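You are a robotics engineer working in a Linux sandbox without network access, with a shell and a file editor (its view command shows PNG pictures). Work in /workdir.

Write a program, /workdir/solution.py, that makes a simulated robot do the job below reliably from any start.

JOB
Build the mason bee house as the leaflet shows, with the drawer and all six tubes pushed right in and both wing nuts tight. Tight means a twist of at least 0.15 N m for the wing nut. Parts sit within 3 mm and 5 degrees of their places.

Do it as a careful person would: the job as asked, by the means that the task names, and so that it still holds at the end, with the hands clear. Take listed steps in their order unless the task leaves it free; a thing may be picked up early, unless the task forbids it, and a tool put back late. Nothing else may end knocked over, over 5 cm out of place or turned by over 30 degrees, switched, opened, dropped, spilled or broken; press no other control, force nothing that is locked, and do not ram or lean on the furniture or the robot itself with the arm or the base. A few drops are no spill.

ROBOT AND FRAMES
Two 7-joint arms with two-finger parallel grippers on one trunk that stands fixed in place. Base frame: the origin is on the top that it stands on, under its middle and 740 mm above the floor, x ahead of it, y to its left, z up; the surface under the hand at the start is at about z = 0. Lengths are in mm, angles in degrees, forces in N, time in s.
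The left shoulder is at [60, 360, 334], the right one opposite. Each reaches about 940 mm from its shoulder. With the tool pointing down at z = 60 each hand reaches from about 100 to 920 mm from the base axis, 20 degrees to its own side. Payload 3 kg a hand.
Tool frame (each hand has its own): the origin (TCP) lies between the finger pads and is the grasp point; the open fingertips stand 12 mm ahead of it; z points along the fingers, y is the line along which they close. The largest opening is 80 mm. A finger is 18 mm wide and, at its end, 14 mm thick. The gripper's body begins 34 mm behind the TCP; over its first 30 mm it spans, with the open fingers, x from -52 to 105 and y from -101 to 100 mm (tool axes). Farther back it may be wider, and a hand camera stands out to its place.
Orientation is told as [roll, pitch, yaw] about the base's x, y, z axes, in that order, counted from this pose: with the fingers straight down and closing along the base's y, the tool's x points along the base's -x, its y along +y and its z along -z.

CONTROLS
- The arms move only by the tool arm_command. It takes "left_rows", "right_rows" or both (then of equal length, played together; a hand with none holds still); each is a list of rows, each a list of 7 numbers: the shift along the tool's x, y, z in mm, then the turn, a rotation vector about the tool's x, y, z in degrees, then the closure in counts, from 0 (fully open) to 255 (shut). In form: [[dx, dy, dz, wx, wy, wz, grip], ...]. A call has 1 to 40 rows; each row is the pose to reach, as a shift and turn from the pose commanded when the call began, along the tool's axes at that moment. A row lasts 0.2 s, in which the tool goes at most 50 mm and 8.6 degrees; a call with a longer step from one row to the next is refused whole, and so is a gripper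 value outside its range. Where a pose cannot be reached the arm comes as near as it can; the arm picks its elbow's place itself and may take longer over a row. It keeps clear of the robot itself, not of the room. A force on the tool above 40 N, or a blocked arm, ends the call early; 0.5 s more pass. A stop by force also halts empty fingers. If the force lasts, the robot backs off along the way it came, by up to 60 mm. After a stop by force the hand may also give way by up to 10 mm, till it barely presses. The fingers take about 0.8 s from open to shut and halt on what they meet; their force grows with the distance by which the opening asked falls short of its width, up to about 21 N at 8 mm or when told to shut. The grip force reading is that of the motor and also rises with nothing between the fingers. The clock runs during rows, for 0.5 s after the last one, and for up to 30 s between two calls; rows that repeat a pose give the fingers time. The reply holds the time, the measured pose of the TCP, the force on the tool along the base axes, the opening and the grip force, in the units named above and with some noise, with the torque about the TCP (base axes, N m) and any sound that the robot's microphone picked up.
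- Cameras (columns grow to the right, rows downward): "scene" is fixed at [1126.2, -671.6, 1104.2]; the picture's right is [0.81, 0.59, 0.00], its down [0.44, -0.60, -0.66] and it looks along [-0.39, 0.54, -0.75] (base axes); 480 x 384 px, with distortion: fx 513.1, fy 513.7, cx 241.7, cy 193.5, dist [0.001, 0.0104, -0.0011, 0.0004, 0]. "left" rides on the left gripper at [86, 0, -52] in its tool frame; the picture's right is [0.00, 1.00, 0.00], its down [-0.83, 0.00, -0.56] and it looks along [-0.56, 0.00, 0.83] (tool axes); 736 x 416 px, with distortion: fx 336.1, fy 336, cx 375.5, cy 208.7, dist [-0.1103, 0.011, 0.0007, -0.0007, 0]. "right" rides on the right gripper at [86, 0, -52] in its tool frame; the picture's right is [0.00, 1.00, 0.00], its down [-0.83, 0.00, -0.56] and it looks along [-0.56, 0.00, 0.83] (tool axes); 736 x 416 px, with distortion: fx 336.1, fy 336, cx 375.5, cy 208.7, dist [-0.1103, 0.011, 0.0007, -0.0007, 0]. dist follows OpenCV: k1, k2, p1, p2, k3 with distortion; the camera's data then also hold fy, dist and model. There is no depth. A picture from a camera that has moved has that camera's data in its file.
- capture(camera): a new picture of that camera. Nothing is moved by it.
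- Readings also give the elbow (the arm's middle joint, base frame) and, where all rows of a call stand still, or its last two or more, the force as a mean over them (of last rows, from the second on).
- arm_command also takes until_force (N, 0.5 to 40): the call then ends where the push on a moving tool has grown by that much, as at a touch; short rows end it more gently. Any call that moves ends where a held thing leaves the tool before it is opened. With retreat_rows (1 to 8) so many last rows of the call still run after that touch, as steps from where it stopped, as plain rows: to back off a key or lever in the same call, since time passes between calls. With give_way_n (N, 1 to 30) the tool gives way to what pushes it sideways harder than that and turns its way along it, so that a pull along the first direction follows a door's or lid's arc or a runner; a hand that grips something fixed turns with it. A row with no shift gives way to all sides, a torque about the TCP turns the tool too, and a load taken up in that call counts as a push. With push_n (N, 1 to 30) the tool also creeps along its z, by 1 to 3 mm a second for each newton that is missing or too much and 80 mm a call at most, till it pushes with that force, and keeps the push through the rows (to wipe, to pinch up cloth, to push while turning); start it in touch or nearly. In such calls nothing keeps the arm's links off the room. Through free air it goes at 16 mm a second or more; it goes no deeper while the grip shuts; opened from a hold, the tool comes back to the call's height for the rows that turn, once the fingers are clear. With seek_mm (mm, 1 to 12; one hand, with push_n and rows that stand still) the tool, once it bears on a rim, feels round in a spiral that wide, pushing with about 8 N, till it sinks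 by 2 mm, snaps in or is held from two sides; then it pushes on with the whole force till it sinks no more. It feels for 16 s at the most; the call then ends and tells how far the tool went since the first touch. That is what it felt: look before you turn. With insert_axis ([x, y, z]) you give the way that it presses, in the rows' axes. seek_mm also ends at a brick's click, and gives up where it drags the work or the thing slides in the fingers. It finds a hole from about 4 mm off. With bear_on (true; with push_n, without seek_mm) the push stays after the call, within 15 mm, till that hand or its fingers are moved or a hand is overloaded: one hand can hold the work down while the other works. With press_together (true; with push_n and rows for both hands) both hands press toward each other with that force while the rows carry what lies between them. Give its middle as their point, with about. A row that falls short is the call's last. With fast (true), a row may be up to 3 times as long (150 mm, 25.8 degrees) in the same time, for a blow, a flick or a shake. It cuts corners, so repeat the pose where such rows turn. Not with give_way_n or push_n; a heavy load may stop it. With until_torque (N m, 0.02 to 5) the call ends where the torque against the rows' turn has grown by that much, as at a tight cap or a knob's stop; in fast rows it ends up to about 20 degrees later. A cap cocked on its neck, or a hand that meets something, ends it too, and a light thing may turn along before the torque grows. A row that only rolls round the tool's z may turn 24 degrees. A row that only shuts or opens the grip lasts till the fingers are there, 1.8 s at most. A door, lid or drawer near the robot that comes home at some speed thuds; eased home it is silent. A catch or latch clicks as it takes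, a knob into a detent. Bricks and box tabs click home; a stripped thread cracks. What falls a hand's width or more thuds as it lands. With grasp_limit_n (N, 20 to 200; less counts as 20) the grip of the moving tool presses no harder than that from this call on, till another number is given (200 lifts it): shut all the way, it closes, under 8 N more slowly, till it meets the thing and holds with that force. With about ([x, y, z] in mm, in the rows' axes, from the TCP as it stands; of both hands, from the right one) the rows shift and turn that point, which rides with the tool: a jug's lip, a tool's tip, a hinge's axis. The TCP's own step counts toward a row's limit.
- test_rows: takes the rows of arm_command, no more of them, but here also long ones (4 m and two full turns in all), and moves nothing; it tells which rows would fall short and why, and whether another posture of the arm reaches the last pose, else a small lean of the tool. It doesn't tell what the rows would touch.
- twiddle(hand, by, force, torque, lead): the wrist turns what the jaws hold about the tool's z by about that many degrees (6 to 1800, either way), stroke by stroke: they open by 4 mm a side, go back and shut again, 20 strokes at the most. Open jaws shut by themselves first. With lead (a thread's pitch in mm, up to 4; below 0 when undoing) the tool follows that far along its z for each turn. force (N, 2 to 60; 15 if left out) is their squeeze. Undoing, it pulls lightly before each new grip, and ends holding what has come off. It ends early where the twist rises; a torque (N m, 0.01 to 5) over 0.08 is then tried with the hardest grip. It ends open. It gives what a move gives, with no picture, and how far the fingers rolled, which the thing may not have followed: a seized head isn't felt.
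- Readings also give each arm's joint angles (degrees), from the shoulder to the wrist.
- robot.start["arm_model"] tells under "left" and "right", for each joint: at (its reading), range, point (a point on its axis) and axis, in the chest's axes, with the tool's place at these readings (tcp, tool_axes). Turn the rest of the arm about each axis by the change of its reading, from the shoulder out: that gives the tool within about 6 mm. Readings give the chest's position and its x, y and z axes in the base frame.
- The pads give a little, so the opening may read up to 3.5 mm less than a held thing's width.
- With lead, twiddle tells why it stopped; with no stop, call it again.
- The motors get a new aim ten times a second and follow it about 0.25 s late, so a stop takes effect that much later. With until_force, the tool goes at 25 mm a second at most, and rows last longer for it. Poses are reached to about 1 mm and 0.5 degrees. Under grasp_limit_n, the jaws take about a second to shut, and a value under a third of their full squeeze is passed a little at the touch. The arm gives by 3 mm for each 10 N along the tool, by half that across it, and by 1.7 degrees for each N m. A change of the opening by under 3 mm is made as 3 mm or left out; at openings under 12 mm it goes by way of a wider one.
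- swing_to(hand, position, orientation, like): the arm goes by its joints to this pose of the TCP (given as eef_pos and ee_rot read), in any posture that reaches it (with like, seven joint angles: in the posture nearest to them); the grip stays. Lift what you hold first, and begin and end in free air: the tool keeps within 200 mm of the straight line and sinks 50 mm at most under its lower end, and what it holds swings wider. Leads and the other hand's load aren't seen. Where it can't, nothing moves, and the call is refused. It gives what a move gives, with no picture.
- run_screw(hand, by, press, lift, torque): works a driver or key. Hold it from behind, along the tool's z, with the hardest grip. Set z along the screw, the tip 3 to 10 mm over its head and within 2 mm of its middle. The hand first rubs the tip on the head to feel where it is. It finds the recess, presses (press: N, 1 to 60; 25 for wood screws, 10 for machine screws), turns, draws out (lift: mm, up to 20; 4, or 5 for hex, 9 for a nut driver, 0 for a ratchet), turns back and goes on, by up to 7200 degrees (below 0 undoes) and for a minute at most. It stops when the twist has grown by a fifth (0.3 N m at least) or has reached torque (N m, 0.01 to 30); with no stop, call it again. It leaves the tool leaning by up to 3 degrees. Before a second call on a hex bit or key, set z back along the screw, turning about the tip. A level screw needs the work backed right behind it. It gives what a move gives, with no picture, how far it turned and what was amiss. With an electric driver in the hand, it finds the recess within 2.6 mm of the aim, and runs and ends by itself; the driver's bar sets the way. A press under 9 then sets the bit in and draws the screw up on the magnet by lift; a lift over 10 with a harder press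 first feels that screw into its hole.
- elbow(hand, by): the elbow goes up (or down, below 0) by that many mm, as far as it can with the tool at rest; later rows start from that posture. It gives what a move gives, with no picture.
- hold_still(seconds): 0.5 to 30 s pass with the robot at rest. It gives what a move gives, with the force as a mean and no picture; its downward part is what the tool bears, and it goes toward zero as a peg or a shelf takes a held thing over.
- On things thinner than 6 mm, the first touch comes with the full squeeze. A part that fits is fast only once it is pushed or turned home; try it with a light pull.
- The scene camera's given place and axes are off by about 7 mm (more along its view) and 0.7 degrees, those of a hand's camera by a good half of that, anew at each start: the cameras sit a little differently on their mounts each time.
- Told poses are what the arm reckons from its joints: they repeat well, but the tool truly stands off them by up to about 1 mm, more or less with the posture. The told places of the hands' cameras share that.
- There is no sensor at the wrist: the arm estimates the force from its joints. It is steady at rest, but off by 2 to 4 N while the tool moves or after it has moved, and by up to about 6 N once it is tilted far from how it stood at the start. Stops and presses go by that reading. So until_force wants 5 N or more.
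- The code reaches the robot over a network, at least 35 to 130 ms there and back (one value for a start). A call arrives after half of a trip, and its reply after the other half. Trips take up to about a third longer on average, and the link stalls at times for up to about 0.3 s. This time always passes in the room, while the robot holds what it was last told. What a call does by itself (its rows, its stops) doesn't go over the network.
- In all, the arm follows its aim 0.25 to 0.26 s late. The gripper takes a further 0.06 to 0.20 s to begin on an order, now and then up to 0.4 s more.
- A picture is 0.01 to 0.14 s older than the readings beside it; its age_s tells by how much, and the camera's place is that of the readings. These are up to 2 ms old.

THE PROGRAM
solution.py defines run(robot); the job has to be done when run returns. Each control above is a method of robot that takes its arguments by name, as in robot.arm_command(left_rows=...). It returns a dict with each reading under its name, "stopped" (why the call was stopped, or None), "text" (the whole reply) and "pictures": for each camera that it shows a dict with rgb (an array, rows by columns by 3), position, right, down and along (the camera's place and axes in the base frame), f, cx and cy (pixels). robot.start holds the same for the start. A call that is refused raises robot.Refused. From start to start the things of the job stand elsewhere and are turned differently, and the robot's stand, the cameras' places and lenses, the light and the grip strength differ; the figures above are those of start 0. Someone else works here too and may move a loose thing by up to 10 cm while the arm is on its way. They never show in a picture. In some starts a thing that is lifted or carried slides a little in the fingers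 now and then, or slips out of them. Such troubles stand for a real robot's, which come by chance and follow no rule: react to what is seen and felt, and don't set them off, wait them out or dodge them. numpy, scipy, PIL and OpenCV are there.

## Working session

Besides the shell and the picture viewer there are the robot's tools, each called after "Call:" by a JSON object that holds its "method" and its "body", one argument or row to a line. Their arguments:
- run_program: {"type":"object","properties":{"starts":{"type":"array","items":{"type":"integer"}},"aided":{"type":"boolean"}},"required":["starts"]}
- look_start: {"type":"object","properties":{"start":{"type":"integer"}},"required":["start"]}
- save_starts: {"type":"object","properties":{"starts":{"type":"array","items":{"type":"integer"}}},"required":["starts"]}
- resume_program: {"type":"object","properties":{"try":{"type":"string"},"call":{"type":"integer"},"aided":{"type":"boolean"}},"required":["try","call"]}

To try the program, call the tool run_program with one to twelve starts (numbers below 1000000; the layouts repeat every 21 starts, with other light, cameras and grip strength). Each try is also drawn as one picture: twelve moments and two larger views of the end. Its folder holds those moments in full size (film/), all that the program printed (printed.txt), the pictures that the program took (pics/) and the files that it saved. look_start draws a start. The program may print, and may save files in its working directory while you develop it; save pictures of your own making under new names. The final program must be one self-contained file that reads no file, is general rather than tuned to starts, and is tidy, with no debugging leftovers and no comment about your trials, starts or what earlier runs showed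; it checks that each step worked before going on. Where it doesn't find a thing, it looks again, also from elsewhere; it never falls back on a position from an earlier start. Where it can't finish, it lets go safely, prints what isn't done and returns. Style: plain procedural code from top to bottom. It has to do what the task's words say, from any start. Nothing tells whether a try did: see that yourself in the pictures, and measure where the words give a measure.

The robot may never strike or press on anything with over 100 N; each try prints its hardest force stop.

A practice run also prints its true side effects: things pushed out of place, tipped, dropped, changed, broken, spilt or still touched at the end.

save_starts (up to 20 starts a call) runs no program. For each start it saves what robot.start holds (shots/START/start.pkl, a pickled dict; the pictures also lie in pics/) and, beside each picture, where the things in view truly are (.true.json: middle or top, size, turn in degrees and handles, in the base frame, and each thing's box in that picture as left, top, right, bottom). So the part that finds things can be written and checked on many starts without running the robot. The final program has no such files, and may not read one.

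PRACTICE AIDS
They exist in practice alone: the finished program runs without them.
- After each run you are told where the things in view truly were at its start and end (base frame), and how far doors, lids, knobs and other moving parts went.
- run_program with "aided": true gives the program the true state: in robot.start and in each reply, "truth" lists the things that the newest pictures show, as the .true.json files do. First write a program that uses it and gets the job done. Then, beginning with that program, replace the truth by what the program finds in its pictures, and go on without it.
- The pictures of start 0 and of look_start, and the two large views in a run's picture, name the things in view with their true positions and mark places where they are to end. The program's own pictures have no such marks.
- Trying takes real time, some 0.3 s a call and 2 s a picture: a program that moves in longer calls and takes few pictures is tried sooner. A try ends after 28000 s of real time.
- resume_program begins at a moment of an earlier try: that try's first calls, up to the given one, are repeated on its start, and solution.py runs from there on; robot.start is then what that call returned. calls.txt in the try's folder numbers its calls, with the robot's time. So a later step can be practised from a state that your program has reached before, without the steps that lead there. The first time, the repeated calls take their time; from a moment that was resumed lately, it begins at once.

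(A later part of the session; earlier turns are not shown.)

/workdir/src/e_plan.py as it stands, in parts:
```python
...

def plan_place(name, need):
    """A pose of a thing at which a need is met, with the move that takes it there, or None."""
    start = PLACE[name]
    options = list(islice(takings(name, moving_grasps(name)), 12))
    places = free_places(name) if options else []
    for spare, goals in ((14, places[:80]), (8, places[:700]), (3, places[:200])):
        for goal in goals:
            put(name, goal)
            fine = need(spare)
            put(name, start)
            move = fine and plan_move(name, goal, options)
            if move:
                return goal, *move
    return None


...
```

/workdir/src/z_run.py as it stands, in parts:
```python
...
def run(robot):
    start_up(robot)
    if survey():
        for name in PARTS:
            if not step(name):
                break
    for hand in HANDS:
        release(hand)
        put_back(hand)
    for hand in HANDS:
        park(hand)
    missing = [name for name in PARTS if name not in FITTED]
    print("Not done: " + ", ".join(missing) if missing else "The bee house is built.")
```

```bash
sort -n /tmp/mock.txt | sed 's/The bee house is built\./OK/; s/plan_place//g' | grep -v " OK " | cut -c1-900; sort -n /tmp/mock.txt | grep "is built" | awk '{printf "%s %s %s; ", $1,$7,$8}'; echo; grep -o '![a-z]* [a-z]* [a-z_A-Z]*\|short [a-z]* [a-z_]*' /tmp/mock.txt | sort | uniq -c
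```

```text
21/0  c88 8s end(535,9,-105) | , like=joints.tolist()) File "/workdir/src/b_arm.py", line 166, in order ROBOT["now"] = getattr(ROBOT["robot"], control)(**arguments) File "/workdir/dev/mock.py", line 78, in swing_to return readings(s.event(hand)) File "/workdir/dev/mock.py", line 68, in event assert drop(n,TRUE[n],40,rng); return 'left the tool' AssertionError; (nut 1)(515,-174,128); (shell)(535,9,-105)
23/2 Not done: tube 1, tube 2 c180 63s end(485,-108,15) | *drawer to (627,-68,91); travel(left) failed in line_up; line_up(left,drawer) failed; (shell)(485,-108,15); *tube 1 to (632,-445,88); travel(right) failed in line_up; line_up(right,tube 1) failed; (tube 1)None; arrange(tube 1) failed; (shell)None26s; arrange(shell) failed; (shell)None24s; arrange(shell) failed; build_in(tube 1) failed
24/3  c220 18s end(497,44,15) | }, **options): File "/workdir/src/b_arm.py", line 166, in order ROBOT["now"] = getattr(ROBOT["robot"], control)(**arguments) File "/workdir/dev/mock.py", line 100, in arm_command sync(); return readings(s.event(h)) File "/workdir/dev/mock.py", line 68, in event assert drop(n,TRUE[n],40,rng); return 'left the tool' AssertionError; (shell)(497,42,15)
25/4  c459 23s end(536,64,1) | }, **options): File "/workdir/src/b_arm.py", line 166, in order ROBOT["now"] = getattr(ROBOT["robot"], control)(**arguments) File "/workdir/dev/mock.py", line 100, in arm_command sync(); return readings(s.event(h)) File "/workdir/dev/mock.py", line 68, in event assert drop(n,TRUE[n],40,rng); return 'left the tool' AssertionError; (shell)(536,43,-0); (nut 2)(447,-124,-154)
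26/5  c312 18s end(531,48,-0) | }, **options): File "/workdir/src/b_arm.py", line 166, in order ROBOT["now"] = getattr(ROBOT["robot"], control)(**arguments) File "/workdir/dev/mock.py", line 100, in arm_command sync(); return readings(s.event(h)) File "/workdir/dev/mock.py", line 68, in event assert drop(n,TRUE[n],40,rng); return 'left the tool' AssertionError; (shell)(514,59,-105); (shell)(531,42,-0)
27/6 Not done: nut 1, nut 2 c641 45s end(484,-75,14) | (nut 1)(506,-240,-28); (shell)(492,-107,15); (nut 2)(404,-291,137); *nut 1 to (401,-135,-9); travel(right) failed in set_on; set_on(right) failed; (nut 1)None; arrange(nut 1) failed; (nut 1)None; arrange(nut 1) failed; (nut 1)None; arrange(nut 1) failed; (nut 1)None; arrange(nut 1) failed
28/7  c475 27s end(465,-38,15) | }, **options): File "/workdir/src/b_arm.py", line 166, in order ROBOT["now"] = getattr(ROBOT["robot"], control)(**arguments) File "/workdir/dev/mock.py", line 100, in arm_command sync(); return readings(s.event(h)) File "/workdir/dev/mock.py", line 68, in event assert drop(n,TRUE[n],40,rng); return 'left the tool' AssertionError; (nut 1)(501,-224,122); (shell)(471,-58,15); (nut 1)(501,-224,62); (nut 2)(416,-241,131)
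31/10  c464 39s end(570,-1,-1) | , like=joints.tolist()) File "/workdir/src/b_arm.py", line 166, in order ROBOT["now"] = getattr(ROBOT["robot"], control)(**arguments) File "/workdir/dev/mock.py", line 78, in swing_to return readings(s.event(hand)) File "/workdir/dev/mock.py", line 68, in event assert drop(n,TRUE[n],40,rng); return 'left the tool' AssertionError; (nut 1)None; arrange(nut 1) failed; (shell)(569,-23,-0)17s; (nut 1)(532,-173,8)
32/11 Not done: tube 4, tube 5 c482 160s end(616,42,-0) | (drawer)(640,273,-90); (shell)(531,59,-75); *roof to (501,300,93); (shell)(548,42,-0); *tube 1 to (540,-139,15); travel(right) failed in line_up; line_up(right,tube 1) failed; (tube 1)(633,-255,90); !fingers right take; *nut 2 to (461,-162,101); *tube 4 to (543,-138,-16); travel(right) failed in line_up; line_up(right,tube 4) failed; (tube 4)(633,-159,-90)
33/12 Not done: tube 6, guard, c471 81s end(497,82,-3) | (nut 1)None; arrange(nut 1) failed; *drawer to (621,60,98); travel(left) failed in line_up; line_up(left,drawer) failed; (shell)(497,59,-0); *tube 1 to (479,-159,-22); travel(right) failed in line_up; line_up(right,tube 1) failed; (tube 1)(633,-255,-90); *tube 2 to (533,-142,21); travel(right) failed in line_up; line_up(right,tube 2) failed; (tube 2)(633,-223,90)
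38/17  c70 7s end(519,59,-105) | , like=joints.tolist()) File "/workdir/src/b_arm.py", line 166, in order ROBOT["now"] = getattr(ROBOT["robot"], control)(**arguments) File "/workdir/dev/mock.py", line 78, in swing_to return readings(s.event(hand)) File "/workdir/dev/mock.py", line 68, in event assert drop(n,TRUE[n],40,rng); return 'left the tool' AssertionError; (shell)(519,59,-105)
39/18 Not done: nut 1, nut 2 c567 61s end(416,-16,-13) | (shell)(409,-42,-15)27s; (nut 1)(289,-181,-172); refused; *nut 1 to (393,98,-3); travel(left) failed in stand_up; find_again(nut 1) failed
41/20 Not done: tube 3, tube 4 c235 88s end(530,-54,-0) | (nut 2)None12s; arrange(nut 2) failed; (shell)(530,-58,-0); *tube 3 to (558,-242,11); travel(right) failed in line_up; line_up(right,tube 3) failed; (tube 3)None; arrange(tube 3) failed; (shell)None31s; arrange(shell) failed; (shell)None29s; arrange(shell) failed; build_in(tube 3) failed
22/1 c761 57s; 29/8 c668 52s; 30/9 c669 42s; 34/13 c808 72s; 35/14 c695 62s; 36/15 c797 56s; 37/16 c714 60s; 40/19 c683 39s; 
      1 !fingers right take
```

```bash
cd /workdir && ls && wc -l src/*.py && cat dev/build.sh && cat dev/hooks.py && cat dev/main.py
```

```text
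dev
pics
runs
shots
solution.py
src
start0
  236 src/a_base.py
  338 src/b_arm.py
  242 src/c_eye.py
  266 src/d_find.py
  345 src/e_plan.py
  186 src/f_look.py
  263 src/g_hand.py
  202 src/h_nuts.py
   62 src/z_run.py
 2140 total
#!/bin/bash
# usage: build.sh [tail files]
cd /workdir; cat src/[a-z]_*.py "$@" > solution.py; python3 -c "import ast;ast.parse(open('solution.py').read())"

import pickle, time, glob, json, os
LOG=[]
_make_view=make_view
def make_view(hand,picture,tool,gap):
    LOG.append(dict(hand=hand,picture={k:v for k,v in picture.items() if k!='rgb'},png=cv2.imencode('.png',picture['rgb'])[1],tool=tool,gap=gap,place={k:v.copy() for k,v in PLACE.items()},held=dict(HELD),mount=dict(MOUNT),white=dict(WHITE),fitted=dict(FITTED),t=ROBOT['now']['time_s'],joints={k:joints_of(k) for k in HANDS}))
    v=_make_view(hand,picture,tool,gap); v['id']=len(LOG)-1
    return v
STATES={}; CALLS=[0]
class Counting:
    def __init__(s,r): s.r=r; s.Refused=r.Refused
    def __getattr__(s,k):
        f=getattr(s.r,k)
        def g(**a):
            CALLS[0]+=1
            try: return f(**a)
            except s.Refused as e: REFUSED[0]=str(e)[:300]; raise
        return g
def mark(tag):
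    STATES[round(ROBOT['now']['time_s'],1)]=pickle.dumps((tag,GRIP,MOUNT,WHITE,PLACE,HELD,FITTED,HOLDING,TAKEN,{h:ROBOT[h] for h in HANDS},CALLS[0]))
    print(f"MARK {tag} call={CALLS[0]} t={ROBOT['now']['time_s']}")
def dump():
    for l in LOG:
        if 'rgb' in l['picture']:
            l['picture']=dict(l['picture']); l['png']=cv2.imencode('.png',l['picture'].pop('rgb'))[1]
    pickle.dump(LOG,open('log.pkl','wb')); pickle.dump(STATES,open('states.pkl','wb'))
def begin0(robot):
    ROBOT.update(robot=Counting(robot),now=robot.start)
    t=round(robot.start['time_s'],1)
    if t>1:
        for f in sorted(glob.glob('/workdir/runs/*/states.pkl'))[::-1]:
            S=pickle.load(open(f,'rb')); k=[k for k in S if abs(k-t)<0.6]
            if k:
                tag,*ds,arms,CALLS[0]=pickle.loads(S[k[0]])
                for a,b in zip((GRIP,MOUNT,WHITE,PLACE,HELD,FITTED,HOLDING,TAKEN),ds): a.update(b)
                ROBOT.update(arms); print('resumed',tag,f); return tag
        print('NO STATE',t); raise SystemExit
    for h in HANDS: ROBOT[h]=read_arm(robot.start,h); ROBOT[h]['parked']=solve(h,PARKED[h]); GRIP[h]=0; MOUNT[h]=np.eye(4)
def show(p): return f"({p[0,3]:.1f},{p[1,3]:.1f},{p[2,3]:.1f}|{' '.join(f'{a:.1f}' for a in Rotation.from_matrix(p[:3,:3]).as_euler('xyz',degrees=True))})"
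def brief(h,tag=''):
    r=ROBOT['now']
    print(tag,r[h+'_eef_pos'],r[h+'_ee_rot'],'F',r[h+'_ft_force'],'T',r[h+'_wrist_torque'],'gap',r[h+'_finger_gap'],[l[:260] for l in r['text'].split('\n') if l and not l.startswith(('left','right','chest','time','stops so'))])
_order=order; MOVES=open('moves.txt','w'); REFUSED=['']
def order(control,**a):
    ok=_order(control,**a)
    if control!='hold_still':
        h=a.get('hand') or ('left' if 'left_rows' in a else 'right'); r=ROBOT['now']
        MOVES.write(f"c{CALLS[0]} {control[:5]} {h[0]} {ok} {r[h+'_eef_pos']} {r[h+'_ee_rot']} q{np.round(r[h+'_joint angles']).astype(int).tolist()} F{r[h+'_ft_force']} g{r[h+'_finger_gap']} {np.round(a['like']).astype(int).tolist() if 'like' in a else ''} {[l[:200] for l in r['text'].split(chr(10)) if l and not l.startswith(('left','right','chest','time','stops so'))] if ok is not None else REFUSED[0]}\n"); MOVES.flush()
    if not ok:
        h=a.get('hand') or ('left' if 'left_rows' in a else 'right'); r=ROBOT['now']
        print(f"  STOP c{CALLS[0]} {h} {r[h+'_eef_pos']} F{r[h+'_ft_force']}",str(r['stopped']).split('):')[-1][:34])
    return ok
def _wrap_fit(f,held):
    def g(view,*a):
        get=lambda: HELD[view['hand']][1] if held else PLACE[a[0]]
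        b=get().copy(); ok=f(view,*a); n=HELD[view['hand']][0] if held else a[0]
        print(f"  v{view['id']} {'held ' if held else ''}{n} {'' if ok else 'LOST'}{show(inverse(b)@get())} {agreement([view],n,view['tool']@get() if held else get()):.2f}")
        return ok
    return g
still_there=_wrap_fit(still_there,False); still_held=_wrap_fit(still_held,True)
def _trace(name,only_fail=False):
    f=globals()[name]
    def g(*a,**k):
        r=f(*a,**k)
        if not only_fail or not r: print(f"{name}({','.join(x for x in a if isinstance(x,str))}) -> {bool(r)} c{CALLS[0]}")
        return r
    globals()[name]=g
for _n in ('find_again','move','press_down','enter','set_on','turn_down','steady','seen_on','put_back'): _trace(_n)
_nut_at=nut_at
def nut_at(views,name,spot,reach,*a):
    ok=_nut_at(views,name,spot,reach,*a)
    print(f"  v{views[0]['id']}-{views[-1]['id']} {name} r{reach}",f"{show(PLACE[name])} {nut_scores(views,name,PLACE[name],np.zeros((1,3)))[0]:.2f} {agreement(views,name,PLACE[name]):.2f}" if ok else f'NONE {np.round(spot)}')
    return ok
for _n in ('take','travel','find','survey','check_house','arrange','line_up','bring','drawer_home'): _trace(_n,True)
import traceback
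_roll=roll
def roll(hand,angle,step=12,**o):
    ok=_roll(hand,angle,step,**o); r=ROBOT['now']
    if GRIP[hand]==255: print(f"   roll {angle:.0f} {'' if ok else 'STOP'} z{r[hand+'_eef_pos'][2]} T{twist_of(hand):.2f} gap {gap_of(hand)}",[l[:80] for l in r['text'].split('\n') if 'sound' in l] or '')
    return ok
def _val(name):
    f=globals()[name]
    def g(*a,**k):
        r=f(*a,**k); print(f"{name}({','.join(x for x in a if isinstance(x,str))}) = {r if r is None else round(float(r),1)} c{CALLS[0]}"); return r
    globals()[name]=g
_val('short_of_home')
_val('push_in')
_pb=plan_backing
def plan_backing(h,p,*a):
    r=_pb(h,p,*a)
    if len(a)==1: print('backing',h,r is not None and show(inverse(PLACE['shell'])@r))
    return r
_holds=holds
def holds(h):
    n=HELD.get(h); r=_holds(h)
    if n and not r: print('DROPPED',n[0],show(PLACE[n[0]]),CALLS[0])
    return r
_plan_place=plan_place
def plan_place(name,need):
    t=time.process_time(); r=_plan_place(name,need); print(f"plan_place {name} {show(PLACE[name])} ->",r and f"{show(r[0])} {r[1]} lift {r[3]}",'%.0fs'%(time.process_time()-t)); return r
import sys
class Tee:
    def __init__(s): s.f=open('full.txt','w'); s.o=sys.stdout
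    def write(s,t): s.f.write(t); s.f.flush()
    def flush(s): pass
def run(robot):
    tee=sys.stdout=Tee(); t0=time.process_time()
    parts = ["drawer", "block", *TUBES, "guard", "roof", *NUTS]
    try:
        tag=begin0(robot)
        if tag and tag!='survey': parts=parts[parts.index(tag)+1:]
        if tag or survey():
            if not tag: mark('survey')
            while parts and step(parts[0]):
                mark(parts.pop(0))
        for hand in HANDS:
            release(hand); put_back(hand)
        for hand in HANDS: park(hand)
    except Exception:
        e=traceback.format_exc(); print(e); tee.o.write(e[-400:])
    finally:
        sys.stdout=tee.o; dump()
    print("Not done: " + ", ".join(parts) if parts else "built.", 'cpu %.0f'%(time.process_time()-t0))
```

```bash
cd /workdir && cat src/a_base.py src/b_arm.py
```

```text
"""Builds the mason bee house: drawer, nest block, six tubes, bird guard, roof and two wing nuts.

Things are found in the hand cameras' pictures by fitting edge models of them. Lengths are in mm,
angles in degrees, and poses are 4 x 4 matrices in the base frame unless said otherwise.
"""
from itertools import islice

import cv2
import numpy as np
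from scipy.spatial.transform import Rotation

HANDS = ("left", "right")
TUBES = tuple(f"tube {i}" for i in range(1, 7))
NUTS = ("nut 1", "nut 2")
PARTS = ("drawer", "block", *TUBES, "guard", "roof", *NUTS)
BOARDS = ("tube board", "roof board")

ROBOT = {}      # the robot, its arm models and its newest readings
GRIP = {}       # hand -> closure last asked for
MOUNT = {}      # hand -> correction of its camera's pose on the gripper
WHITE = {}      # hand -> the tint in which its camera shows the table
PLACE = {}      # thing -> its pose, as last seen
HELD = {}       # hand -> (thing, its pose in the tool frame)
TAKEN = {}      # hand -> its pose when it took its load, and the opening it came with
FITTED = {}     # part that is built in -> its pose in the shell's frame
SLOTS = []      # the poses of tubes in their rack
HOLDING = set()     # the hands that hold the house still
BLOCKED = []        # hands and poses that they didn't get to during the present step


# ---------------------------------------------------------------- poses

def shift(x, y, z):
    pose = np.eye(4)
    pose[:3, 3] = x, y, z
    return pose


def turn(x, y, z):
    """The turn by a rotation vector."""
    pose = np.eye(4)
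    pose[:3, :3] = cv2.Rodrigues(np.radians(np.array([x, y, z], float)))[0]
    return pose


def flat(x, y, z, yaw):
    return shift(x, y, z) @ turn(0, 0, yaw)


def inverse(pose):
    back = np.eye(4)
    back[:3, :3] = pose[:3, :3].T
    back[:3, 3] = -pose[:3, 3] @ pose[:3, :3]
    return back


def apply(pose, points):
    return np.asarray(points, float) @ pose[:3, :3].T + pose[:3, 3]


def turn_of(pose):
    return np.degrees(cv2.Rodrigues(np.ascontiguousarray(pose[:3, :3]))[0].ravel())


def yaw_of(pose):
    return np.degrees(np.arctan2(pose[1, 0], pose[0, 0]))


def lean_of(pose):
    return np.degrees(np.arccos(np.clip(pose[2, 2], -1, 1)))


def wrap(angle):
    return (angle + 180) % 360 - 180


def apart(a, b):
    """Distance and angle between two poses."""
    step = inverse(a) @ b
    return np.linalg.norm(step[:3, 3]), np.linalg.norm(turn_of(step))


def between(a, b, share):
    step = inverse(a) @ b
    return a @ shift(*step[:3, 3] * share) @ turn(*turn_of(step) * share)


def raised(pose, by):
    return shift(0, 0, by) @ pose


DOWN = turn(0, 180, 0)


def aimed(heading, lean):
    """The tool's turn with its camera on the heading's side and the fingers leaning that way from straight down."""
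    return turn(0, 0, heading + 180) @ turn(0, lean, 0) @ DOWN


# ---------------------------------------------------------------- the things' shapes
# Each stands on z = 0 with its front toward -y. A box is (x0, x1, y0, y1, z0, z1), a ring is
# (middle, axis, radius), a rod is (middle, axis, radius, half length, radii of bores), and a plate is (outline, half thickness).

def mirrored(boxes):
    return boxes + [(-b[1], -b[0], *b[2:]) for b in boxes]


def in_boxes(points, boxes):
    return ((points[:, None] > boxes[:, :, 0]) & (points[:, None] < boxes[:, :, 1])).all(2).any(1)


def box_edges(boxes, step):
    """Points on the edges of a body made of boxes, and the edges' directions."""
    points, ways = [np.zeros((0, 3))], [np.zeros((0, 3))]
    for box in boxes:
        for axis in range(3):
            u, v = (axis + 1) % 3, (axis + 2) % 3
            length = box[axis, 1] - box[axis, 0] - 2
            count = int(length // step)
            for corner in np.ndindex(2, 2):
                edge = np.zeros((count, 3))
                edge[:, axis] = box[axis, 0] + 1 + (np.arange(count) + 0.5) * length / max(count, 1)
                edge[:, u], edge[:, v] = box[u, corner[0]], box[v, corner[1]]
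                solid = sum(in_boxes(edge + a * np.eye(3)[u] + b * np.eye(3)[v], boxes).astype(int)
                            for a in (-0.2, 0.2) for b in (-0.2, 0.2))
                points.append(edge[solid % 2 == 1])
                ways.append(np.tile(np.eye(3)[axis], (len(points[-1]), 1)))
    return np.vstack(points), np.vstack(ways)


def ring_edges(middle, axis, radius, count=16):
    angle = np.arange(count) * 2 * np.pi / count
    u, v = np.eye(3)[(axis + 1) % 3], np.eye(3)[(axis + 2) % 3]
    out = np.outer(np.cos(angle), u) + np.outer(np.sin(angle), v)
    return np.array(middle) + radius * out, np.cross(np.eye(3)[axis], out)


def line_edges(corners, step):
    corners = np.array(corners, float)
    points, ways = [], []
    for a, b in zip(corners, corners[1:]):
        length = np.linalg.norm(b - a)
        count = max(1, int(length // step))
        points.append(a + np.outer((np.arange(count) + 0.5) / count, b - a))
        ways.append(np.tile((b - a) / length, (count, 1)))
    return np.vstack(points), np.vstack(ways)


def skin(boxes, step):
    """Points all over the faces of boxes."""
    points = []
    for box in np.array(boxes, float).reshape(-1, 3, 2):
        grid = np.meshgrid(*[np.linspace(a, b, int(np.ceil((b - a) / step)) + 1) for a, b in box])
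        grid = np.stack(grid, -1).reshape(-1, 3)
        points.append(grid[((grid == box[:, 0]) | (grid == box[:, 1])).any(1)])
    return np.vstack(points)


def shape(boxes=(), rings=(), rods=(), lines=(), plates=(), bulk=(), step=4):
    """Boxes, rings, rods, lines and plates give a thing's edges; boxes and bulk are what takes up room."""
    boxes = np.array(boxes, float).reshape(-1, 3, 2)
    solid = np.vstack([boxes, np.array(bulk, float).reshape(-1, 3, 2)])
    edges = [box_edges(boxes, step)] + [ring_edges(*r) for r in rings] + [line_edges(c, step) for c in lines]
    low, high = solid[:, :, 0].min(0), solid[:, :, 1].max(0)
    return {"boxes": boxes, "solid": solid, "rods": rods, "plates": [(*line_edges(c, step), half) for c, half in plates],
            "low": low, "high": high, "middle": (low + high) / 2,
            "points": np.vstack([e[0] for e in edges]), "ways": np.vstack([e[1] for e in edges]),
            "skin": skin(solid, 15)}


HOLES = [(x, -50, z) for z in (18, 48) for x in (-34, 0, 34)]
WING = [(6.5, 0, 2.4), (12, 0, 3.8), (16, 0, 11), (16.7, 0, 13.4), (15.4, 0, 16), (12.8, 0, 17), (10.3, 0, 15.6),
        (6.2, 0, 9.5)]
PAD = [((9, 49.15, -5), (9, 49.15, 8)), ((9, 42.5, 9.25), (9, 48, 9.25)),
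       ((6, 47.4, -6.5), (-5, 47.4, -6.5)), ((-6.75, 42, -6.5), (-6.75, 46.5, -6.5))]
SHAPES = {
    "pads": shape(lines=[np.multiply(line, (1, side, 1)) for line in PAD for side in (-1, 1)],
                  bulk=[(-9, 9, -49, 49, -7, 9)], step=0.6),
    "shell": shape(
        boxes=[(-75, 75, 70.5, 82.5, 0, 135), (-61.2, 61.2, -82.5, 70.5, 0, 11.5), (-61.2, 61.2, -82.5, 70.5, 40, 47.5),
               (-61.2, 61.2, -38, -32.2, 47.5, 52.5)]
        + mirrored([(67.2, 75, -82.5, 70.5, 0, 135), (61.2, 67.2, -82.5, 70.5, 0, 47.5),
                    (61.2, 67.2, -82.5, -75.5, 47.5, 135), (61.2, 67.2, -68, 70.5, 47.5, 135)]),
        bulk=mirrored([(65, 71, -9, -3, 135, 156)])),
    "drawer": shape(
        boxes=[(-59.7, 59.7, -30, -23, 0, 25.6), (-59.7, 59.7, 43.2, 48.4, 0, 23.8), (-54.6, 54.6, -23, 43.2, 0, 4),
               (-7, 7, -48.5, -30, 6.5, 19.5)] + mirrored([(54.6, 59.7, -23, 43.2, 0, 23.8)]), step=3),
    "block": shape(boxes=[(-59.8, 59.8, -50, 50, 0, 66), (-8.9, 8.9, -34.3, 34.3, 66, 83.2)],
                   rings=[(hole, 1, 6.85) for hole in HOLES], step=3),
    "tube": shape(rods=[((0, 0, 0), 1, 6.5, 60, ())], bulk=[(-6.5, 6.5, -60, 60, -6.5, 6.5)]),
    "guard": shape(boxes=[(-66, 66, -3, 3, 0, 9), (-66, 66, -3, 3, 78, 87)] + mirrored([(57, 66, -3, 3, 9, 78)]), step=3),
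    "roof": shape(boxes=[(-90, 90, -95, 95, 0, 10), (-10, 10, -95, 95, 10, 25.5)],
                  rings=[((x, 0, 10), 2, 4) for x in (-68, 68)]),
    "nut": shape(rods=[((0, 0, 4.6), 2, 6.8, 4.6, (3.2,))],
                 plates=[(WING, 1.7), ([(-x, y, z) for x, y, z in WING[::-1]], 1.7)],
                 bulk=[(-7, 7, -7, 7, 0, 9.2), (-16.7, 16.7, -2, 2, 3, 17)], step=1.2),
    "stud": shape(rods=[((0, 0, 5), 2, 3, 5, ())], bulk=[(-3, 3, -3, 3, 0, 10)], step=1),
    "stand": shape(bulk=mirrored([(33, 57, -11, 11, 0, 18)])),
    "rack": shape(bulk=[(-96, 96, y - 4, y + 4, 8, 22) for y in (-128, -48)]),
    "tube board": shape(boxes=[(-105, 105, -155, 155, 0, 7.5)], step=6),
    "roof board": shape(boxes=[(-120, 120, -160, 160, 0, 7.5)], step=6),
    "leaflet": shape(lines=[[(-200, 0, z), (200, 0, z)] for z in (0, 99, 190)]
                     + [[(68, 0, 14), (132, 0, 14), (132, 0, 85), (68, 0, 85), (68, 0, 14)]],
                     bulk=[(-212, 212, 0, 60, 0, 302)], step=6),
}


def kind_of(name):
    return name.rstrip("0123456789 ")


def shape_of(name):
    return SHAPES[kind_of(name)]


def middle_of(name):
    return apply(PLACE[name], shape_of(name)["middle"])


def levelled(name):
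    """A thing's pose, made level on the table or a board, with its middle left in place."""
    x, y, _ = shape_of(name)["middle"]
    return flat(*middle_of(name)[:2], 8 * (PLACE[name][2, 3] > 4), yaw_of(PLACE[name])) @ shift(-x, -y, 0)


def finger_boxes(gap):
    """The two fingers in the tool frame, as steps from the tips to the gripper's body."""
    steps = [(9, 0, 13.5, -6, 12), (10, 0, 19, -13, -6), (10, 5, 24, -20, -13), (11, 6, 28, -34, -20)]
    boxes = [(-w, w, gap / 2 + a, gap / 2 + b, z0, z1) for w, a, b, z0, z1 in steps]
    return np.array(boxes + [(b[0], b[1], -b[3], -b[2], b[4], b[5]) for b in boxes], float).reshape(-1, 3, 2)


HAND_SKIN = np.vstack([
    skin([(-19, 19, -102, 102, -108, -34), (-55, -19, -18, 18, -84, -44), (-25, 25, -98, 98, -152, -112)], 11),
    apply(shift(92, 0, -65) @ turn(0, -34, 0), skin([(-14, 14, -15, 15, -13, 13)], 10)),
    line_edges([(25, 0, -88), (80, 0, -68)], 8)[0]])


# ---------------------------------------------------------------- reach and clearance

def tool_of(hand):
    now = ROBOT["now"]
    pose = shift(*now[hand + "_eef_pos"])
    pose[:3, :3] = Rotation.from_euler("xyz", now[hand + "_ee_rot"], degrees=True).as_matrix()
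    return pose @ DOWN


def joints_of(hand):
    return np.array(ROBOT["now"][hand + "_joint angles"])


def gap_of(hand):
    return ROBOT["now"][hand + "_finger_gap"]


def read_arm(start, hand):
    model = start["arm_model"][hand]
    chest = shift(*start["chest position"])
    chest[:3, :3] = np.array(start["chest axes"]).T
    tool = shift(*model["tcp"])
    tool[:3, :3] = Rotation.from_matrix(np.array(model["tool_axes"]).T).as_matrix()
    axes = np.array(model["axis"]) @ chest[:3, :3].T
    return {"at": np.array(model["at"]), "range": np.array(model["range"]), "tool": chest @ tool,
            "points": apply(chest, model["point"]), "axes": axes / np.linalg.norm(axes, axis=1)[:, None]}


def forward(hand, joints):
    """The tool's pose, and a point and the axis of each joint."""
    arm = ROBOT[hand]
    spin, move = np.eye(3), np.zeros(3)
    points, axes = np.zeros((7, 3)), np.zeros((7, 3))
    for i, angle in enumerate(np.radians(joints - arm["at"])):
        points[i], axes[i] = spin @ arm["points"][i] + move, spin @ arm["axes"][i]
        spin = spin @ cv2.Rodrigues(arm["axes"][i] * angle)[0]
        move = points[i] - spin @ arm["points"][i]
    pose = shift(*move)
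    pose[:3, :3] = spin
    return pose @ arm["tool"], points, axes


def first_guess(hand, pose):
    """The start's posture, with the shoulder and the last joint turned toward the pose."""
    arm = ROBOT[hand]
    joints = arm["at"].copy()
    have, want = arm["tool"][:3, 3] - arm["points"][0], apply(pose, (0, 0, -200)) - arm["points"][0]
    joints[0] += arm["axes"][0][2] * wrap(np.degrees(np.arctan2(want[1], want[0]) - np.arctan2(have[1], have[0])))
    tool, _, axes = forward(hand, joints)
    step = inverse(tool) @ pose
    twist = np.degrees(np.arctan2(step[1, 0] - step[0, 1], step[0, 0] + step[1, 1]))
    joints[6] += twist * np.sign(axes[6] @ tool[:3, 2])
    return joints


def solve(hand, pose, seed=None, spare=5):
    """Joint angles that reach the pose and keep off their limits, or None. With a seed, those next to it."""
    limits = ROBOT[hand]["range"] + [spare, -spare]
    limits[3] = 30 + 2 * spare, limits[3, 1] + 0.7 * spare
    joints = first_guess(hand, pose) if seed is None else seed.copy()
    for round_ in range(40):
        if seed is None:
            joints[6] = limits[6].mean() + wrap(joints[6] - limits[6].mean())
        tool, points, axes = forward(hand, joints)
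        error = np.r_[(pose[:3, 3] - tool[:3, 3]) / 300, np.radians(turn_of(pose @ inverse(tool)))]
        size = np.linalg.norm(error)
        if size < 0.001 and (seed is not None or round_ > 5):
            return joints if ((joints >= limits[:, 0]) & (joints <= limits[:, 1])).all() else None
        if round_ > 16 and size > 0.04:
            break
        slope = np.vstack([np.cross(axes, tool[:3, 3] - points).T / 300, axes.T])
        undo = slope.T @ np.linalg.inv(slope @ slope.T + 0.001 * np.eye(6))
        step = undo @ error * min(1, 0.5 / max(size, 1e-9))
        if seed is None and round_ < 8:
            wish = np.radians(np.clip(joints, limits[:, 0] + 20, limits[:, 1] - 20) - joints)
            wish[2] -= np.radians(joints[2])
            step += 0.7 * (wish - undo @ (slope @ wish))
        joints = joints + np.degrees(step) * min(1, 0.6 / max(np.abs(step).max(), 1e-9))
    return None


def arm_balls(hand, joints):
    """Balls that cover the wrist and the forearm, and their radii."""
    tool, points, _ = forward(hand, joints)
    head = apply(tool, [(0, 0, -140), (0, 0, -190), (0, 0, -235)])
    link = [(head[2] + points[4]) / 2] + [points[4] + (points[3] - points[4]) * s for s in np.linspace(0, 1, 7)]
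    return np.vstack([head, link]), np.array([50, 52, 55, 62] + [78] * 7, float)


def body_balls(hand, joints):
    """Balls that cover a whole arm with its hand, and their radii."""
    tool, points, _ = forward(hand, joints)
    balls, radii = arm_balls(hand, joints)
    palm = apply(tool, [(0, -70, -70), (0, 0, -70), (0, 70, -70), (90, 0, -65), (0, 0, -10)])
    upper = [points[0] + (points[2] - points[0]) * s for s in (0, 0.5, 1)]
    post = [points[0] - (0, 0, down) for down in (100, 200, 300)]
    return np.vstack([balls, palm, upper, post]), np.r_[radii, 55, 58, 55, 28, 45, 105, 85, 85, 80, 75, 85]


def distances(points, skip=()):
    """How far each point is from the nearest thing that stands about, up to 120 mm."""
    nearest = np.full(len(points), 120.0)
    for name, pose in PLACE.items():
        if name in skip:
            continue
        model = shape_of(name)
        local = apply(inverse(pose), points)
        close = (np.maximum(model["low"] - local, local - model["high"]).max(1) < nearest).nonzero()[0]
        if len(close):
            out = np.maximum(model["solid"][:, :, 0] - local[close, None], local[close, None] - model["solid"][:, :, 1])
            nearest[close] = np.minimum(nearest[close], np.linalg.norm(np.maximum(out, 0), axis=2).min(1))
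    return nearest


def hand_room(pose, gap, touch=()):
    """The room round the gripper. The fingers need a third as much, and none from the things named in touch."""
    body, fingers = apply(pose, HAND_SKIN), apply(pose, skin(finger_boxes(gap), 10))
    return min(distances(body).min(), body[:, 2].min(), 3 * distances(fingers, touch).min(), 3 * fingers[:, 2].min())


def arm_room(hand, joints, other_joints):
    """The room between this arm and the things, the table, the trunk and the other arm."""
    balls, radii = arm_balls(hand, joints)
    mine, my_radii = body_balls(hand, joints)
    others, their_radii = body_balls(other(hand), other_joints)
    spans = np.linalg.norm(mine[:, None] - others, axis=2) - my_radii[:, None] - their_radii
    trunk = np.linalg.norm(mine[:, :2], axis=1) - my_radii - 85
    return min((np.minimum(distances(balls), balls[:, 2]) - radii).min(), spans.min(), trunk.min())


def load_room(name, pose, touch=()):
    return distances(apply(pose, shape_of(name)["skin"]), (name, *touch)).min()


def other(hand):
    return HANDS[1 - HANDS.index(hand)]


def busy(hand):
    return hand in HELD or hand in HOLDING


def passable(hand, poses, gap, touch=(), spare=5, room=3, other_joints=None):
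    """Whether the arm can pass through some poses, with so many degrees to spare in its joints."""
    if other_joints is None:
        other_joints = joints_of(other(hand)) if busy(other(hand)) else ROBOT[other(hand)]["parked"]
    if any(who == hand and np.less(apart(pose, missed), (30, 8)).all() for who, missed in BLOCKED for pose in poses):
        return False
    if any(hand_room(pose, gap, touch) < room for pose in poses[::-1]):
        return False
    joints = None
    for pose in poses:
        joints = solve(hand, pose, joints, spare)
        if joints is None or arm_room(hand, joints, other_joints) < spare:
            return False
    return True


# ---------------------------------------------------------------- moving

def order(control, **arguments):
    """Calls a control, keeps its readings, and tells whether it ran to its end. A refusal gives None."""
    try:
        ROBOT["now"] = getattr(ROBOT["robot"], control)(**arguments)
    except ROBOT["robot"].Refused:
        return None
    return not ROBOT["now"]["stopped"]


def play(hand, poses, **options):
    base = tool_of(hand)
    count = 40 if max(apart(base, pose)[1] for pose in poses) < 150 else 18
    for first in range(0, len(poses), count):
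        steps = [inverse(base) @ pose for pose in poses[first:first + count]]
        rows = [[*map(float, np.r_[step[:3, 3], turn_of(step)]), GRIP[hand]] for step in steps]
        if not order("arm_command", **{hand + "_rows": rows}, **options):
            return False
        base = base @ steps[-1]
    return True


def eased(count):
    """Shares of a way that begin and end at half speed."""
    steps = np.minimum(np.minimum(np.arange(count) + 1, count - np.arange(count)), 2)
    return np.cumsum(steps) / steps.sum()


def glide(hand, goal, step=30, **options):
    """Goes straight to a pose, by so many mm a row at most."""
    start = tool_of(hand)
    length, angle = apart(start, goal)
    rows = max(length / step, angle / 7, 0.1)
    return play(hand, [between(start, goal, s) for s in eased(int(np.ceil(rows)) + (rows > 0.5))], **options)


def settle(hand, goal, step=10):
    """Goes to a pose in free air and takes out what is left of the arm's lag."""
    for _ in range(3):
        length, angle = apart(tool_of(hand), goal)
        if length < 0.2 and angle < 0.15:
            break
        if not glide(hand, goal, step):
            return False
        order("hold_still", seconds=0.5)
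    return True


def open_to(hand, gap):
    GRIP[hand] = int(round(255 * (1 - gap / 80)))
    order("arm_command", **{hand + "_rows": [[0, 0, 0, 0, 0, 0, GRIP[hand]]]})


def way_room(hand, joints):
    """The least room that the hand, the arm and what is carried have in a posture."""
    tool = forward(hand, joints)[0]
    room = min(hand_room(tool, gap_of(hand)), arm_room(hand, joints, joints_of(other(hand))) + 15)
    if hand in HELD:
        name, grasp = HELD[hand]
        points = apply(tool @ grasp, shape_of(name)["skin"])
        room = min(room, distances(points).min(), points[:, 2].min())
    return room


def follow(hand, start, goal, joints):
    """The joint angles along a straight way, or None if the arm can't follow it."""
    length, angle = apart(start, goal)
    stops = []
    for share in np.linspace(0, 1, int(max(length / 15, angle / 7)) + 2):
        joints = solve(hand, between(start, goal, share), joints, spare=1)
        if joints is None:
            return None
        stops.append(joints)
    return stops


def swing(hand, pose, joints):
    angles = Rotation.from_matrix((pose @ inverse(DOWN))[:3, :3]).as_euler("xyz", degrees=True)
    done = order("swing_to", hand=hand, position=pose[:3, 3].tolist(), orientation=angles.tolist(), like=joints.tolist())
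    if done is not None:
        return done
    start = joints_of(hand)
    count = int(np.abs(joints - start).sum() / 6) + 3
    return play(hand, [forward(hand, start + (joints - start) * s)[0] for s in eased(count)]) and glide(hand, pose)


def rise(hand, pose, joints, height, need):
    """The pose and the joint angles that the hand gets to by going straight up, to a height at the most."""
    while pose[2, 3] < height - 5:
        above = raised(pose, min(25, height - pose[2, 3]))
        higher = solve(hand, above, joints, spare=1)
        if higher is None or way_room(hand, higher) < need:
            break
        pose, joints = above, higher
    return pose, joints


def roomy(hand, stops, least, gain):
    """Whether the arm has room in a row of postures. Next to its ends less will do."""
    ramp = np.arange(len(stops)) * gain - 4
    needs = np.minimum(np.minimum(way_room(hand, stops[0]) + ramp, way_room(hand, stops[-1]) + ramp[::-1]), 25)
    return all(way_room(hand, stops[i]) >= max(needs[i], least) for i in np.argsort(np.arange(len(stops)) % 4))


def escape(hand, pose, joints):
    """A pose next to a cramped one that has more room and a straight way to it, and its joint angles."""
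    best, now = (pose, joints), way_room(hand, joints)
    ways = [-pose[:3, 2]] + [apply(turn(0, 0, angle), (1, 0, up)) for angle in range(0, 360, 45) for up in (0, 1)]
    for way in ways if now < 25 else ():
        goal = shift(*50 * way / np.linalg.norm(way)) @ pose
        stops = follow(hand, pose, goal, joints)
        if stops and min(way_room(hand, stop) for stop in stops) > now - 2 and way_room(hand, stops[-1]) > way_room(hand, best[1]):
            best = goal, stops[-1]
    return best


def route(hand, start, now, goal, joints, asides):
    """A clear way between two poses with their joint angles, or None: straight if it can be, else up, round and down.

    Each leg is a pose, with the joint angles to swing to or None for a straight leg.
    """
    need = min(20, way_room(hand, now) - 2, way_room(hand, joints) - 2)
    stops = follow(hand, start, goal, now)
    if stops and (len(stops) < 8 or np.abs(stops[-1] - joints).max() < 12) and roomy(hand, stops, need, 1.5):
        return [(goal, None)]
    ends = [(*rise(hand, start, now, height, need), *rise(hand, goal, joints, height, need))
            for height in (0, 130, 180, 230, 280, 340, 400)]
    limits = ROBOT[hand]["range"] + [4, -4]
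    for aside in asides:
        for arch in (0, 12, 25, 40):
            detour = np.array([aside, -arch, 0, -arch / 2, 0, 1.5 * arch, 0])
            for first, a, last, b in ends:
                vias = [np.clip(via + detour, *limits.T) for via in (a, b) if detour.any()]
                legs = sorted(zip([a] + vias, vias + [b]), key=lambda leg: np.abs(leg[0] - leg[1]).max())
                if (min(way_room(hand, a), way_room(hand, b)) >= (10 if vias else 25)
                        and all(roomy(hand, np.linspace(p, q, int(np.abs(q - p).max() / 4) + 3), 8, 0.7) for p, q in legs)):
                    return ([(first, None)] * (first is not start) + [(forward(hand, via)[0], via) for via in vias]
                            + [(last, b)] + [(goal, None)] * (last is not goal))
    return None


def way_to(hand, goal):
    """The legs of a clear way to a pose, if need be out of a cramped spot and into one. None if there is no way."""
    joints = solve(hand, goal, spare=2)
    if joints is None or arm_room(hand, joints, joints_of(other(hand))) < -4:
        return None
    legs = route(hand, tool_of(hand), joints_of(hand), goal, joints, (0,))
    if legs is None:
        first, last = escape(hand, tool_of(hand), joints_of(hand)), escape(hand, goal, joints)
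        legs = route(hand, *first, *last, (0, -20, 20, -40))
        legs = legs and [(first[0], None), *legs] + [(goal, None)] * (last[0] is not goal)
    return legs


def travel(hand, goal):
    """Takes the hand to a pose by a clear way, and tells whether it got there. An idle hand makes way."""
    if goal is not PARKED[hand] and not busy(other(hand)):
        park(other(hand))
    legs = way_to(hand, goal)
    if legs and not all(glide(hand, pose) if joints is None else swing(hand, pose, joints) for pose, joints in legs):
        return False
    return arrived(hand, goal)


def arrived(hand, goal, slack=6):
    """Whether the hand is at a pose. If not, the pose is shunned for the rest of the step."""
    there = all(np.less(apart(tool_of(hand), goal), (slack, 4)))
    if not there:
        BLOCKED.append((hand, goal))
    return there


PARKED = {"left": shift(400, 450, 420) @ DOWN, "right": shift(400, -450, 420) @ DOWN}


def park(hand):
    return apart(tool_of(hand), PARKED[hand])[0] < 10 or travel(hand, PARKED[hand])
```

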